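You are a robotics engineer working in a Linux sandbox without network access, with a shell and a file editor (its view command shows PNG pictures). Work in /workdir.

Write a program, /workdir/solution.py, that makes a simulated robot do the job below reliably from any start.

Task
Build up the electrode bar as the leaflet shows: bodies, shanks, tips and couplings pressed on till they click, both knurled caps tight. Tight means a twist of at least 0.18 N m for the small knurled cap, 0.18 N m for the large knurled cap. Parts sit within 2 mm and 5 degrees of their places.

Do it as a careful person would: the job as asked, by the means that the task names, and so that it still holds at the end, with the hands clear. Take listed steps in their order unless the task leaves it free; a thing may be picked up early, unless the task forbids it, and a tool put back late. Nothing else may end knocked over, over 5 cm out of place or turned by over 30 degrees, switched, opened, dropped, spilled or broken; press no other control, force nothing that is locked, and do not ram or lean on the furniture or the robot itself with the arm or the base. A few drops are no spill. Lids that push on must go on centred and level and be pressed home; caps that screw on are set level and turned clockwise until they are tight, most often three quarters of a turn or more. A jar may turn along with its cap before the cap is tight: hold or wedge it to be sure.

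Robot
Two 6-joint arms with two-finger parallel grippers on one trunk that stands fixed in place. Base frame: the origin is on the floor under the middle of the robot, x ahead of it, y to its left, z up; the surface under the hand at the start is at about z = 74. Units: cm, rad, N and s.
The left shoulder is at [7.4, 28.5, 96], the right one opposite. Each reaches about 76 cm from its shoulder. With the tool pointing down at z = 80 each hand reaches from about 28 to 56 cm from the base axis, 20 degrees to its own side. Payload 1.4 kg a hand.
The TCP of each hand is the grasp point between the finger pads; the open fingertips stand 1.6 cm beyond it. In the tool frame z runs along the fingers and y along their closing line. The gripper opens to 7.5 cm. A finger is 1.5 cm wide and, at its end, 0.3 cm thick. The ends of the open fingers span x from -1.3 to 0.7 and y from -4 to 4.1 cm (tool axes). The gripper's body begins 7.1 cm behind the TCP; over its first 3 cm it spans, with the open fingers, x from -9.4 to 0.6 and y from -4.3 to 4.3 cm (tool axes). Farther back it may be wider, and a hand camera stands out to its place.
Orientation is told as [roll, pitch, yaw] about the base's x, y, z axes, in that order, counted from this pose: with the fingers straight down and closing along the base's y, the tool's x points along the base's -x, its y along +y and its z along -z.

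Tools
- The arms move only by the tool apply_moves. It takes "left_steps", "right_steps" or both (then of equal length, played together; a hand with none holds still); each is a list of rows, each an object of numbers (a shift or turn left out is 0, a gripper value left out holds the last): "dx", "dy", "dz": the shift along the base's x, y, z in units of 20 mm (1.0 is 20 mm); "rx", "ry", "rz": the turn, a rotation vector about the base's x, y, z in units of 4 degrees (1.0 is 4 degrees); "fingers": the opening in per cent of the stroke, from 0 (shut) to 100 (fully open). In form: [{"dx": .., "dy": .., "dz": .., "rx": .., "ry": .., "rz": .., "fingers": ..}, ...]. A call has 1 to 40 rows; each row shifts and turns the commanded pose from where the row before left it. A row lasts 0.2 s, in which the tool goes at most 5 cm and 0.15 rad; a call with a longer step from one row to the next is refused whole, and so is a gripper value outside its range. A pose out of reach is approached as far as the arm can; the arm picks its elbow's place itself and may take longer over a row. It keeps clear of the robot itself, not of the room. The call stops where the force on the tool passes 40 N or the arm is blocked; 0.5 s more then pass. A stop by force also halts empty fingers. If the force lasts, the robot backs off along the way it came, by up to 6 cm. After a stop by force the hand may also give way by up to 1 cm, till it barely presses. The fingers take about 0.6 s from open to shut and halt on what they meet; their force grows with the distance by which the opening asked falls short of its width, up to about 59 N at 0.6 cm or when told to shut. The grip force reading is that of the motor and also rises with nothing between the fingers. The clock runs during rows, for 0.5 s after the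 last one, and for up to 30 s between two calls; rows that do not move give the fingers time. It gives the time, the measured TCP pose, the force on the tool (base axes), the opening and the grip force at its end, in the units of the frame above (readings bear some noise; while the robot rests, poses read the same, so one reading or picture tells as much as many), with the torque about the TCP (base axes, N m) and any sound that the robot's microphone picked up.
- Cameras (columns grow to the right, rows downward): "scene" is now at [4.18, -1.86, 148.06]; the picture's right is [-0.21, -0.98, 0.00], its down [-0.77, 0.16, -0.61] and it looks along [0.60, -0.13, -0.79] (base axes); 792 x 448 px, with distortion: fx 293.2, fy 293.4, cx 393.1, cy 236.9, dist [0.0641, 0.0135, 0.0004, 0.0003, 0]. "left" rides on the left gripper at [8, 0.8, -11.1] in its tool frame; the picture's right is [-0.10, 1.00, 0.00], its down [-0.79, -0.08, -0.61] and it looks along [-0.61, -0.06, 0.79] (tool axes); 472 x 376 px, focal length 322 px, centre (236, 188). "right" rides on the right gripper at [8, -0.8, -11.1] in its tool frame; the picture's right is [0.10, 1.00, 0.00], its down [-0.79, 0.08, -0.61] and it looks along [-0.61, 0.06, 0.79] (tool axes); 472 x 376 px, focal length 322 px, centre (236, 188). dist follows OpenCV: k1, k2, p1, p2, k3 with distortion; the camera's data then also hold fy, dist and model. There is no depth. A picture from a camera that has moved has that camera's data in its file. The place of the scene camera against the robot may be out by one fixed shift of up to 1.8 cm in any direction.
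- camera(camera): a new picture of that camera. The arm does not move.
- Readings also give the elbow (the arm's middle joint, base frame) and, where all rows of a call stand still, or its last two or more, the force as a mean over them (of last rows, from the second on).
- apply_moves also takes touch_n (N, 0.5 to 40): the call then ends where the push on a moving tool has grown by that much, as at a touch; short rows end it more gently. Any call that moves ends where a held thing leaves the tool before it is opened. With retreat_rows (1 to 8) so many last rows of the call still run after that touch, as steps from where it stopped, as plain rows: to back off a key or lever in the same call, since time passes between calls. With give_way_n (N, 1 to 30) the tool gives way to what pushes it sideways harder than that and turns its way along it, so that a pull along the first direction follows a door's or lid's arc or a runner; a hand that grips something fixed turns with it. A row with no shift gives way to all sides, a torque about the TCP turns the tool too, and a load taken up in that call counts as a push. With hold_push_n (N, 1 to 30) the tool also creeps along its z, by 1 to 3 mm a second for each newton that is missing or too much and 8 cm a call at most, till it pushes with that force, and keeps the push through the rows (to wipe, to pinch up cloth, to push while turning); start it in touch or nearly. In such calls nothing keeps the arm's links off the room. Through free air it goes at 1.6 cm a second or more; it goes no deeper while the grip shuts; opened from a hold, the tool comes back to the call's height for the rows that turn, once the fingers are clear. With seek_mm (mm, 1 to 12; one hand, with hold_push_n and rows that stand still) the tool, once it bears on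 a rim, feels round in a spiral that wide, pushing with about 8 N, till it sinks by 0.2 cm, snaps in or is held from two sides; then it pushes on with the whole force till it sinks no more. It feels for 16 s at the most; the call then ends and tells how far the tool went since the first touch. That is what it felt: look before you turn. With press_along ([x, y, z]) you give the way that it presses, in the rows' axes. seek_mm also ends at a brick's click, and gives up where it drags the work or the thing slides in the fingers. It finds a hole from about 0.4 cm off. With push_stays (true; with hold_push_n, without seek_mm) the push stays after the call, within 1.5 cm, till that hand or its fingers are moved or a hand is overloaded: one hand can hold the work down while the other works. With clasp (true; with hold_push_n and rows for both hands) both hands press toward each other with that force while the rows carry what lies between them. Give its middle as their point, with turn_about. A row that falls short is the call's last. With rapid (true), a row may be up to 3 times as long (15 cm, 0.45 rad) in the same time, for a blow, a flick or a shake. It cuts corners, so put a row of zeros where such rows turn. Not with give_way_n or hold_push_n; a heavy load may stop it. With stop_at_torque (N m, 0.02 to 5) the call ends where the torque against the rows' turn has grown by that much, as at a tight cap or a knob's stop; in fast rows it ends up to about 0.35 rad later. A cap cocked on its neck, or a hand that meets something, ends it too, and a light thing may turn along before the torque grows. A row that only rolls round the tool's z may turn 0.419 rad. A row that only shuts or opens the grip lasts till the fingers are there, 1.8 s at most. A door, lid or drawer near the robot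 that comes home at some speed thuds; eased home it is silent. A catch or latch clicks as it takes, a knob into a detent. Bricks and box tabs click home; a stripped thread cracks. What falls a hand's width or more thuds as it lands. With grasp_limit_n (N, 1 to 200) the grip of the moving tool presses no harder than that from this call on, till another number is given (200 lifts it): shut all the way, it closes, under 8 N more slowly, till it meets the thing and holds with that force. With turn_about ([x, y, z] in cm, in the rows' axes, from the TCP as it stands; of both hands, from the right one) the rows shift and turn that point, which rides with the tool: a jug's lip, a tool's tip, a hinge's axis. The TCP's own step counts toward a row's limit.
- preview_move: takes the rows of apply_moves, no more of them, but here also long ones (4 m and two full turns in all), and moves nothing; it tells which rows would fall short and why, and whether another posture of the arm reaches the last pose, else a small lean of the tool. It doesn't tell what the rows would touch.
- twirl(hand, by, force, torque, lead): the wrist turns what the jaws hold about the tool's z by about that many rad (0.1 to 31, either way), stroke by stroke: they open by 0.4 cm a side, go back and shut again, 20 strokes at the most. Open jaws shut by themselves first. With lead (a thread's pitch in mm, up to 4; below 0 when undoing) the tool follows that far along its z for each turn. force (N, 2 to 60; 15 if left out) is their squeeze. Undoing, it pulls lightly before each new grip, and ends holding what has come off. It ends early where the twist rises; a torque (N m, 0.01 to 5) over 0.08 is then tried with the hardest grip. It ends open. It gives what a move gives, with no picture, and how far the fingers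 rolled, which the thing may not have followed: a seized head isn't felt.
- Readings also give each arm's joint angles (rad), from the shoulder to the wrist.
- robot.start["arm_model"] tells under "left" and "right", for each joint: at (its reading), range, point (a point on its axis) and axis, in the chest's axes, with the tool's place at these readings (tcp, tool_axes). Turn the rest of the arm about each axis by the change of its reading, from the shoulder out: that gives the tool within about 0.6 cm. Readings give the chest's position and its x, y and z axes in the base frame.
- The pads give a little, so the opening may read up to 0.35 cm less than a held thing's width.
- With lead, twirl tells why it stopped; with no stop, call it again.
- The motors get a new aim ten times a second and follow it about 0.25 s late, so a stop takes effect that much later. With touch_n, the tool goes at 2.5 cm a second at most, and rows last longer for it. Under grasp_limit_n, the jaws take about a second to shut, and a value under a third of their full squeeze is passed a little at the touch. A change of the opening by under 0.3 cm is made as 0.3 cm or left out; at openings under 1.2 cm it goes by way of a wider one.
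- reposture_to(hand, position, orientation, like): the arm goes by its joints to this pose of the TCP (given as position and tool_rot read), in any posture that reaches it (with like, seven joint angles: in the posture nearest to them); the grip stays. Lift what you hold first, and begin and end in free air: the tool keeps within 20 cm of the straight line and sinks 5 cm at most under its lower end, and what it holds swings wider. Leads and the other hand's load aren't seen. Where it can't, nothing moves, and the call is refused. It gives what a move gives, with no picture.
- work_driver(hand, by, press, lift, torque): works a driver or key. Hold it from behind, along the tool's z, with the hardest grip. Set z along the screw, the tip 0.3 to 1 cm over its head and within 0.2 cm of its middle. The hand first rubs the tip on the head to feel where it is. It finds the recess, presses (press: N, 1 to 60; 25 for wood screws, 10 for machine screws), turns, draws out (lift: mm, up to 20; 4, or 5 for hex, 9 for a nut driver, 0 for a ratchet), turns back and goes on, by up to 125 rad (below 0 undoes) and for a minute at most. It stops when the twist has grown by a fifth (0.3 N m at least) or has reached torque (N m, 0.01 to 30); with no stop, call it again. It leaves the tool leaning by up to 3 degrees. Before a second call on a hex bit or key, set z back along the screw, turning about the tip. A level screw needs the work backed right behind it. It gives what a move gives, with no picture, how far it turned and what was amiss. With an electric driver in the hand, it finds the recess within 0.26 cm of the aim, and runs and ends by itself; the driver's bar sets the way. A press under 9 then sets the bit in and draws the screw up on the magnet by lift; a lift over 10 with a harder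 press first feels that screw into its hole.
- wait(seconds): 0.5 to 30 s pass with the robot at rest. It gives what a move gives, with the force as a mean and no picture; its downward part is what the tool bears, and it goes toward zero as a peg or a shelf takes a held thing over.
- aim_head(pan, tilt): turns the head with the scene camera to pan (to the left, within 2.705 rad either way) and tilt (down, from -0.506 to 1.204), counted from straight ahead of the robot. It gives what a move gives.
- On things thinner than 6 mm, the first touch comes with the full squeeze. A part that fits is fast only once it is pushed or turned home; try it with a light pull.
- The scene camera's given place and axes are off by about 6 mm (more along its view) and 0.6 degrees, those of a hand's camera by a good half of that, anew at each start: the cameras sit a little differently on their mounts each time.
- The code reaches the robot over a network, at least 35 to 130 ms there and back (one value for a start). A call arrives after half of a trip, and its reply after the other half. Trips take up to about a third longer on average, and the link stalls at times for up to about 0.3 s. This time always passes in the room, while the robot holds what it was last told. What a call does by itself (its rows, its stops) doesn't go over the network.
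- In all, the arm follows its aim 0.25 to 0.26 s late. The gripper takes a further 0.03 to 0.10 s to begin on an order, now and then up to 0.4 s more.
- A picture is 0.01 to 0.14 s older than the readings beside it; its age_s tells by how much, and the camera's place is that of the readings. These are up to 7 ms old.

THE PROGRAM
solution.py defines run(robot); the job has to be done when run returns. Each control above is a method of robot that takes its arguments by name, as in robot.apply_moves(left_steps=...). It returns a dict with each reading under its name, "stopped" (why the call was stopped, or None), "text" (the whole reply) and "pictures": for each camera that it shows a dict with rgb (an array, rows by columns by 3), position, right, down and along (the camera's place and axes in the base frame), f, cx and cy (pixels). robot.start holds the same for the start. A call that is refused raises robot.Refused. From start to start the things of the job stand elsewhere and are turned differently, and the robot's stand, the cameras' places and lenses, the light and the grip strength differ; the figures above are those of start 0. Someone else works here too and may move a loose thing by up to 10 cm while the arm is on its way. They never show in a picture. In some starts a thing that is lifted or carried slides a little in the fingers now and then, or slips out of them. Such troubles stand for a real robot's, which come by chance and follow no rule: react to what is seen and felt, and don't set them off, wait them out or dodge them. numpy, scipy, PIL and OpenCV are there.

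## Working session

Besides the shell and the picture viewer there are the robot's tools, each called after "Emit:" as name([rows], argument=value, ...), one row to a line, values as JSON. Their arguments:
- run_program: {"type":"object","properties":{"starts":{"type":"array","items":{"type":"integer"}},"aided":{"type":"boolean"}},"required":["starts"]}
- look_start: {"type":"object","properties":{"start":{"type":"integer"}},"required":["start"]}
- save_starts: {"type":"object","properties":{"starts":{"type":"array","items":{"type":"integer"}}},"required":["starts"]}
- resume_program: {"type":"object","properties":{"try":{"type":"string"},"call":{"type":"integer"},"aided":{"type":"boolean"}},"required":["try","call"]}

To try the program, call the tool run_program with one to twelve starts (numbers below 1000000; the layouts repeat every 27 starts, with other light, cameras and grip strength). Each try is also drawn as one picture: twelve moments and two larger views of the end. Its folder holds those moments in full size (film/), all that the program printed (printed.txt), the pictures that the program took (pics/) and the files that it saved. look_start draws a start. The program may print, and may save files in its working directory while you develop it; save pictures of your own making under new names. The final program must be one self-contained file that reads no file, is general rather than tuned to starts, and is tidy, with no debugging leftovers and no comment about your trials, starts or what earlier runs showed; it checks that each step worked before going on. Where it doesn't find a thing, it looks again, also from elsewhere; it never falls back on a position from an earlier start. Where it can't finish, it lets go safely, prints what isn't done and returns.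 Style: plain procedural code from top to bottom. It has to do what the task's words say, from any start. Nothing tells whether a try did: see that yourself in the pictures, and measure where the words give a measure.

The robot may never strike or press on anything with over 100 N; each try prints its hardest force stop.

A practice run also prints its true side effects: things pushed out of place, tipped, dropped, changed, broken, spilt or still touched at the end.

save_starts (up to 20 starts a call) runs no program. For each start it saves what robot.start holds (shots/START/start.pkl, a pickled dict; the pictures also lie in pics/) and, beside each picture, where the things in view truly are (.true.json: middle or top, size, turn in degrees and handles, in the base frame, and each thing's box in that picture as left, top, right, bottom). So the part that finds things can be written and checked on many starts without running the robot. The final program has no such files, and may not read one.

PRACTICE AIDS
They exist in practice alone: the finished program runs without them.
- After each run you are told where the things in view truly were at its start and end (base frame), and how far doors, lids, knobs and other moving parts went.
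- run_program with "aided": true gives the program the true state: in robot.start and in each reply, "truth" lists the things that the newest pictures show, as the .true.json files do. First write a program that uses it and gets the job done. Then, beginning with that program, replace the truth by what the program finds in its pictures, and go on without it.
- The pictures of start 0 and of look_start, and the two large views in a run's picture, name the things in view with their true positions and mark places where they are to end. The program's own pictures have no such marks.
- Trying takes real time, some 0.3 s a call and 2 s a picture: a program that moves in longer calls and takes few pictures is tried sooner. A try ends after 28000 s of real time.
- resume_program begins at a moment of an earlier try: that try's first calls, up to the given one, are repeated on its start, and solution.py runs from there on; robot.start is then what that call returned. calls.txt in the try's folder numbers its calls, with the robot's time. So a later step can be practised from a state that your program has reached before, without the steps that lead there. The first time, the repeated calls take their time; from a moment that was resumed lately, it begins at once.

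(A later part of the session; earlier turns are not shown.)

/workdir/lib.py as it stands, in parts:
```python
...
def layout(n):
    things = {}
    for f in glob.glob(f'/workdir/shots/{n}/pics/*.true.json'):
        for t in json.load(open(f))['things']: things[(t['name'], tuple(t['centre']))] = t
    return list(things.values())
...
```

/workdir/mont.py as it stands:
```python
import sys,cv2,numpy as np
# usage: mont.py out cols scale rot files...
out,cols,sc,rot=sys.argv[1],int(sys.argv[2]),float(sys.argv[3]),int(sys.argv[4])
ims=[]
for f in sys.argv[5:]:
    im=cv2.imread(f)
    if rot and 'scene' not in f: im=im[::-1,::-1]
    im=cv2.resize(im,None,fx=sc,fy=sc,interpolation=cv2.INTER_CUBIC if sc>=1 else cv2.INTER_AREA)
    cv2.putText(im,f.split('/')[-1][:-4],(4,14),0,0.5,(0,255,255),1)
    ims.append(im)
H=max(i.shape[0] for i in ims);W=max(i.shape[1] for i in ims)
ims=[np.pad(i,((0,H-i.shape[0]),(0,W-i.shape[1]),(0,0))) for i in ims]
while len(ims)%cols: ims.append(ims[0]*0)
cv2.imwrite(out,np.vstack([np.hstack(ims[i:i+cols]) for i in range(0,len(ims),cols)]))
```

View /workdir/start0/pics/000_scene.png

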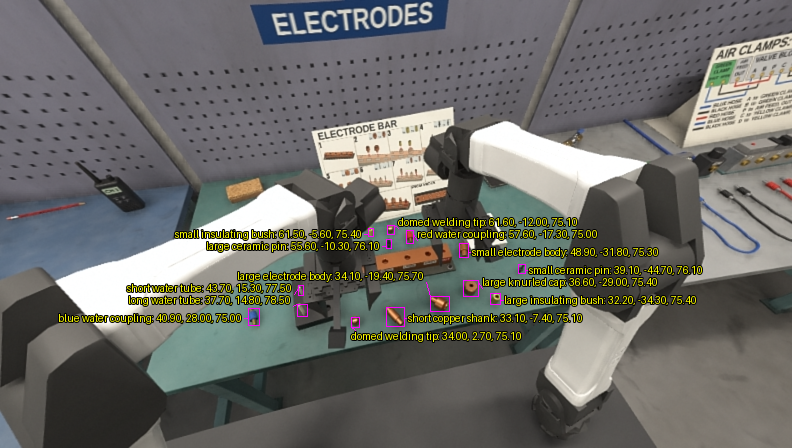

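```bash
cd /workdir && python3 -c "
from lib import *
for t in sorted(layout(0),key=lambda t:t['name']): print({k:v for k,v in t.items() if k not in ('box',)})
"; ls runs/003_start0/pics runs/004_start0/pics | head -80; cat runs/011_start1/out.txt | cut -c1-260 | head -80
```

```text
{'name': 'blue water coupling', 'centre': [40.9, 28.0, 75.0], 'size': [2.0, 2.0, 4.8], 'yaw': -164.0, 'tilt': 90, 'foot_top_z': [74.0, 76.0]}
{'name': 'domed welding tip', 'centre': [61.6, -12.0, 75.1], 'size': [2.0, 2.0, 2.3], 'yaw': -58.0, 'tilt': 0, 'foot_top_z': [74.0, 76.3]}
{'name': 'domed welding tip', 'centre': [34.0, 2.7, 75.1], 'size': [2.0, 2.0, 2.3], 'yaw': 167.0, 'tilt': 0, 'foot_top_z': [74.0, 76.3]}
{'name': 'large ceramic pin', 'centre': [55.6, -10.3, 76.1], 'size': [1.7, 1.7, 4.2], 'yaw': -76.0, 'tilt': 0, 'foot_top_z': [74.0, 78.2]}
{'name': 'large electrode body', 'centre': [34.1, -19.4, 75.7], 'size': [3.4, 3.4, 4.4], 'yaw': 45.0, 'tilt': 90, 'foot_top_z': [74.0, 77.4]}
{'name': 'large insulating bush', 'centre': [32.2, -34.3, 75.4], 'size': [1.8, 1.8, 2.8], 'yaw': 87.0, 'tilt': 0, 'foot_top_z': [74.0, 76.8]}
{'name': 'large knurled cap', 'centre': [36.6, -29.0, 75.4], 'size': [3.4, 3.4, 2.8], 'yaw': -97.0, 'tilt': 0, 'foot_top_z': [74.0, 76.8]}
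{'name': 'long copper shank', 'centre': [52.4, -0.3, 75.9], 'size': [2.2, 2.2, 7.6], 'yaw': -21.0, 'tilt': 90, 'foot_top_z': [74.5, 77.2]}
{'name': 'long water tube', 'centre': [37.7, 14.8, 78.5], 'size': [0.7, 0.7, 7.8], 'yaw': -85.0, 'tilt': 0, 'foot_top_z': [74.6, 82.4]}
{'name': 'red water coupling', 'centre': [57.6, -17.3, 75.0], 'size': [2.0, 2.0, 4.8], 'yaw': 178.0, 'tilt': 90, 'foot_top_z': [74.0, 76.0]}
{'name': 'short copper shank', 'centre': [33.1, -7.4, 75.1], 'size': [2.2, 2.2, 5.6], 'yaw': -151.0, 'tilt': 90, 'foot_top_z': [74.0, 76.2]}
{'name': 'short water tube', 'centre': [43.7, 15.3, 77.5], 'size': [0.7, 0.7, 5.8], 'yaw': -85.0, 'tilt': 0, 'foot_top_z': [74.6, 80.4]}
{'name': 'small ceramic pin', 'centre': [39.1, -44.7, 76.1], 'size': [1.3, 1.3, 4.2], 'yaw': -174.0, 'tilt': 0, 'foot_top_z': [74.0, 78.2]}
{'name': 'small electrode body', 'centre': [48.9, -31.8, 75.3], 'size': [2.6, 2.6, 4.4], 'yaw': -104.0, 'tilt': 90, 'foot_top_z': [73.5, 77.1]}
{'name': 'small insulating bush', 'centre': [61.5, -5.6, 75.4], 'size': [1.4, 1.4, 2.8], 'yaw': 77.0, 'tilt': 0, 'foot_top_z': [74.0, 76.8]}
{'name': 'small knurled cap', 'centre': [58.8, -25.6, 75.4], 'size': [2.6, 2.6, 2.8], 'yaw': 68.0, 'tilt': 0, 'foot_top_z': [74.0, 76.8]}
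runs/003_start0/pics:
000_left.json
000_left.png
000_right.json
000_right.png
000_scene.json
000_scene.png
003_scene.json
003_scene.png
005_right.json
005_right.png
008_right.json
008_right.png
010_right.json
010_right.png
012_right.json
012_right.png
014_right.json
014_right.png
017_right.json
017_right.png

runs/004_start0/pics:
000_left.json
000_left.png
000_right.json
000_right.png
000_scene.json
000_scene.png
004_right.json
004_right.png
006_right.json
006_right.png
008_right.json
008_right.png
010_right.json
010_right.png
013_right.json
013_right.png
015_right.json
015_right.png
018_right.json
018_right.png
021_right.json
021_right.png
023_right.json
023_right.png
025_right.json
025_right.png
027_right.json
027_right.png
030_right.json
030_right.png
032_right.json
032_right.png
034_right.json
034_right.png
036_right.json
036_right.png
039_right.json
039_right.png
042_left.json
042_left.png
045_left.json
045_left.png
047_left.json
047_left.png
049_left.json
049_left.png
051_left.json
051_left.png
054_left.json
054_left.png
057_left.json
057_left.png
0.0 [ 0.1  -1.48 -0.23 -1.17 -0.67 -0.16] [ 0.12 -1.48 -0.23 -1.24 -0.68 -0.15]
0.2 [ 0.01 -0.88 -0.94 -0.86 -0.47 -0.07] [ 0.06 -1.02 -0.79 -0.94 -0.47 -0.05]
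0.4 [ 0.21 -0.57 -1.32 -0.66 -0.27 -0.27] [ 0.19 -0.58 -1.34 -0.79 -0.25 -0.27]
0.6 [ 0.07 -0.48 -0.83 -1.09 -0.24  0.16] [ 0.17 -0.31 -1.08 -1.   -0.26  0.06]
0.8 [ 0.1  -0.28 -0.91 -0.95 -0.39  0.01] [ 0.14 -0.37 -0.8  -1.15 -0.21  0.11]
1.0 [ 0.07 -0.2  -1.74 -0.35 -0.36  0.04] [ 0.18 -0.29 -1.61 -0.47 -0.3   0.12]
1.2 [ 0.1   0.   -1.72 -0.15 -0.39  0.07] [ 0.13 -0.11 -1.56 -0.38 -0.35  0.09]
1.4 [ 0.01 -0.37 -0.83 -1.15 -0.47  0.04] [ 0.07 -0.4  -0.73 -1.29 -0.38  0.09]
1.6 [ 0.1  -0.17 -1.03 -0.78 -0.39  0.12] [ 0.12 -0.26 -0.81 -0.97 -0.25  0.2 ]
1.8 [ 0.18  0.03 -1.23 -0.58 -0.19  0.27] [ 0.17  0.03 -1.4  -0.39 -0.21  0.17]
2.0 [ 0.1  -0.57 -0.05 -1.35 -0.28  0.24] [ 0.13 -0.63  0.03 -1.49 -0.19  0.3 ]
1.8 [-0.1  -1.12  0.55 -1.9  -0.36  0.04] [-0.04 -1.04  0.48 -1.84 -0.42  0.03]
1.6 [-0.13 -1.2   0.35 -1.35 -0.56 -0.28] [-0.07 -1.22  0.33 -1.45 -0.59 -0.22]
1.4 [-0.22 -1.11 -0.54 -0.98 -0.76 -0.13] [-0.17 -1.17 -0.49 -0.95 -0.68 -0.19]
1.2 [-0.3  -1.31 -0.23 -1.29 -0.85 -0.28] [-0.24 -1.38 -0.04 -1.53 -0.86 -0.24]
1.0 [-0.22 -1.29 -0.31 -1.09 -0.65 -0.36] [-0.12 -1.26 -0.45 -1.04 -0.65 -0.31]
0.8 [-0.13 -1.49  0.06 -1.58 -0.79 -0.33] [-0.11 -1.48  0.09 -1.65 -0.82 -0.41]
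0.6 [-0.1  -1.   -0.94 -0.69 -0.87 -0.36] [-0.09 -1.08 -0.7  -0.93 -0.83 -0.34]
0.4 [-0.19 -1.08 -0.86 -1.06 -0.96 -0.45] [-0.14 -1.19 -0.73 -1.13 -0.91 -0.38]
0.2 [-0.21 -0.88 -1.   -0.46 -1.04 -0.47] [-0.22 -0.93 -1.02 -0.57 -1.15 -0.47]
0.0 [-0.19 -1.08 -0.46 -1.17 -1.24 -0.56] [-0.22 -1.13 -0.38 -1.28 -1.23 -0.49]
-0.2 [-0.21 -1.17 -0.43 -1.09 -0.76 -0.36] [-0.12 -1.33 -0.15 -1.41 -0.71 -0.23]
-0.4 [-0.18 -1.37 -0.06 -1.57 -0.84 -0.44] [-0.19 -1.39 -0.01 -1.62 -0.78 -0.36]
-0.6 [-0.33 -1.28 -0.32 -0.86 -1.04 -0.59] [-0.26 -1.29 -0.31 -0.95 -1.04 -0.54]
-0.8 [-0.3  -1.37 -0.35 -1.06 -1.07 -0.56] [-0.22 -1.41 -0.23 -1.18 -0.97 -0.54]
-1.0 [-0.21 -0.99 -1.12 -0.57 -1.04 -0.58] [-0.17 -1.11 -0.92 -0.83 -0.94 -0.5 ]
-1.2 [-0.3  -1.08 -0.92 -0.88 -1.18 -0.78] [-0.32 -1.05 -1.13 -0.72 -1.16 -0.73]
-1.4 [-0.21 -1.11 -0.61 -0.97 -0.87 -0.35] [-0.19 -1.15 -0.61 -1.06 -0.82 -0.29]
-1.6 [-0.24 -1.31 -0.52 -1.28 -0.84 -0.27] [-0.1  -1.27 -0.54 -1.36 -0.74 -0.22]
-1.8 [-0.21 -1.28 -0.72 -0.97 -0.98 -0.47] [-0.17 -1.33 -0.6  -1.19 -0.87 -0.36]
-2.0 [-0.24 -1.36 -0.52 -1.28 -1.07 -0.55] [-0.17 -1.47 -0.36 -1.4  -0.98 -0.5 ]
-1.8 [-0.04 -1.16 -0.72 -0.97 -0.87 -0.35] [ 0.   -1.27 -0.67 -1.09 -0.8  -0.33]
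-1.6 [-0.01 -0.96 -0.81 -1.   -0.67 -0.15] [ 0.09 -1.12 -0.64 -1.21 -0.49 -0.03]
-1.4 [ 0.08 -0.76 -1.12 -0.45 -0.47  0.05] [ 0.16 -0.81 -1.22 -0.48 -0.47  0.02]
-1.2 [ 0.1  -0.56 -1.03 -0.88 -0.55 -0.15] [ 0.11 -0.77 -0.74 -1.17 -0.53 -0.08]
-1.0 [ 0.19 -0.48 -1.52 -0.46 -0.35 -0.07] [ 0.2  -0.56 -1.36 -0.6  -0.38  0.06]
-0.8 [ 0.16 -0.39 -1.03 -1.17 -0.27  0.13] [ 0.23 -0.39 -1.06 -1.18 -0.16  0.19]
-0.6 [ 0.07 -0.31 -1.   -1.09 -0.36  0.04] [ 0.16 -0.38 -0.85 -1.23 -0.29  0.01]
-0.4 [ 0.16 -0.11 -1.32 -0.6  -0.16  0.13] [ 0.22 -0.24 -1.09 -0.85 -0.11  0.24]
-0.2 [ 0.07 -0.59 -0.43 -1.09 -0.24 -0.07] [ 0.11 -0.6  -0.38 -1.17 -0.23  0.01]
-0.0 [ 0.1  -0.57 -0.8  -0.89 -0.27 -0.16] [ 0.1  -0.52 -0.96 -0.85 -0.28 -0.12]
#44 t=188.9 dz 1.2 left [ 47.78 -14.11  83.8 ]  cmd-read [ 0.38 -0.45  0.86] F [ 9.2 -9.6 -1.4] gap 3.29
    [-0.06 -0.36  1.84]
#45 t=190.1 dz 0.6 left [ 47.8  -13.74  82.6 ]  cmd-read [ 0.44 -0.46  1.11] F [ 7.1 -6.  -1.6] gap 3.29
    [-0.05  0.03  0.64]
#46 t=190.9 dz 0.3 left [ 47.79 -13.73  82.54]  cmd-read [ 0.53 -0.46  1.13] F [ 0.2 -1.6 -0.5] gap 3.29
    [-0.06  0.04  0.58]
#47 t=191.7 dz 0.0 left [ 47.81 -13.74  82.52]  cmd-read [ 0.57 -0.51  0.87] F [ 0.8  0.3 -1. ] gap 3.29
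    [-0.04  0.02  0.56]
#48 t=192.7 dz -0.5 left [ 48.04 -13.89  82.  ]  cmd-read [ 0.37 -0.39  0.61] F [-9.5  6.7 -0.7] gap 3.29
    [ 0.22 -0.16  0.05]
[([48.0, -14.2, 79.9], 1, 179.0)]
#50 t=194.4 push 5 left [ 48.08 -13.94  81.02]  cmd-read [ 0.34 -0.33  1.59] F [ 2.1 -1.6  0.8] gap 3.29
[([48.0, -14.2, 78.9], 1, 179.0)]
#52 t=196.1 push 10 left [ 48.04 -14.07  80.85]  cmd-read [ 0.38 -0.21  1.75] F [ 1.8 -0.9  6. ] gap 3.29
[([48.0, -14.2, 78.9], 1, 179.0)]
#54 t=197.8 push 15 left [ 47.97 -14.15  80.7 ]  cmd-read [ 0.45 -0.14  1.9 ] F [-4.9  5.7 10.2] gap 3.29
[([48.0, -14.2, 78.9], 1, 178.0)]
#56 t=199.4 push 20 left [ 47.95 -14.18  80.54]  cmd-read [ 0.47 -0.11  2.05] F [-5.   6.7 13.7] gap 3.29
[([48.0, -14.2, 78.9], 1, 178.0)]
#58 t=201.1 push 25 left [ 47.99 -14.21  80.36]  cmd-read [ 0.43 -0.1   2.23] F [-10.2  12.5  19.6] gap 3.29
[([48.1, -14.2, 78.9], 2, 178.0)]
   !! #60 t=202.8 apply_moves {'hold_push_n': 30, 'press_along': [0, 0, -1]} ['heard: snap']
#60 t=202.8 push 30 left [ 47.94 -14.24  80.12]  cmd-read [ 0.48 -0.07  2.48] F [-13.3  17.8  23.8] gap 3.29
[([48.0, -14.2, 78.8], 1, 178.0)]
time: 202.8
left_position: [47.5, -14.75, 81.22]
left_tool_rot: [-0.035, -0.822, -1.363]
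left_force: [-13.3, 17.8, 23.8]
left_mean force: [-12.24, 16.61, 23.14]
left_moment: [0.31, -0.29, 0.1]
left_finger_gap: 3.29
left_grasp_force: 51.3
left_joint angles: [0.726, 1.052, 0.0, 1.066, 0.328, 1.089, -0.475]
left_elbow: [24.61, 13.5, 109.11]
right_position: [20.63, -47.02, 99.64]
right_tool_rot: [0.037, 0.03, -0.476]
right_force: [0.9, 0.6, -0.1]
right_mean force: [0.45, 0.05, -0.48]
right_moment: [-0.03, -0.04, -0.02]
```

```bash
cd /workdir && python3 mont.py tmp/m.png 3 1.0 1 runs/003_start0/pics/0{05,08,10,12,14,17}_right.png
```

```text
(no output)
```

View /workdir/tmp/m.png

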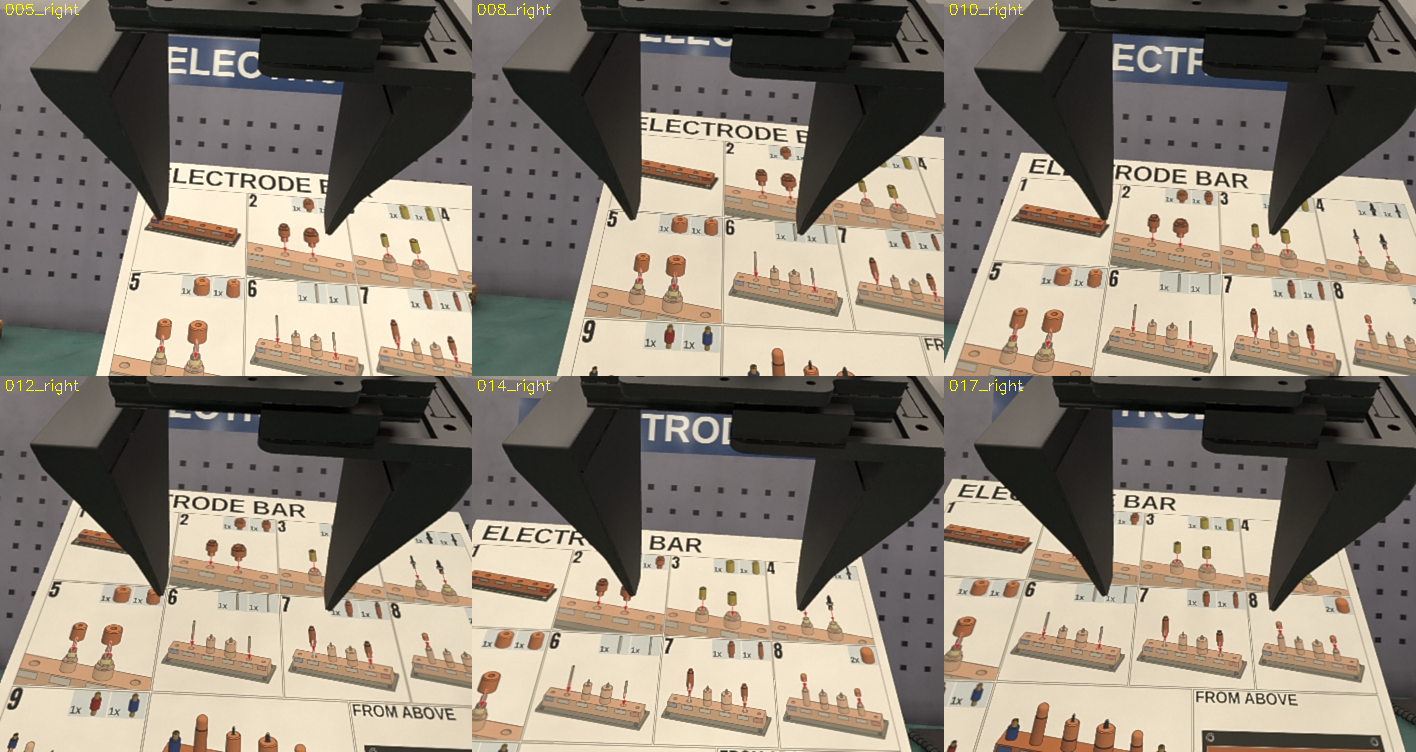

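```bash
cd /workdir && python3 mont.py tmp/m.png 4 0.8 1 runs/004_start0/pics/0{04,06,08,10,13,15,18,21}_right.png; python3 - <<'E'
import cv2,numpy as np
a=cv2.imread('runs/003_start0/pics/012_right.png')[::-1,::-1]
b=cv2.imread('runs/003_start0/pics/014_right.png')[::-1,::-1]
c=cv2.imread('runs/003_start0/pics/010_right.png')[::-1,::-1]
t=[cv2.resize(x,None,fx=6,fy=6,interpolation=cv2.INTER_CUBIC) for x in (a[230:330,40:140],b[180:280,315:415],c[180:280,270:370])]
cv2.imwrite('tmp/a.png',np.hstack(t))
E
```

```text
(no output)
```

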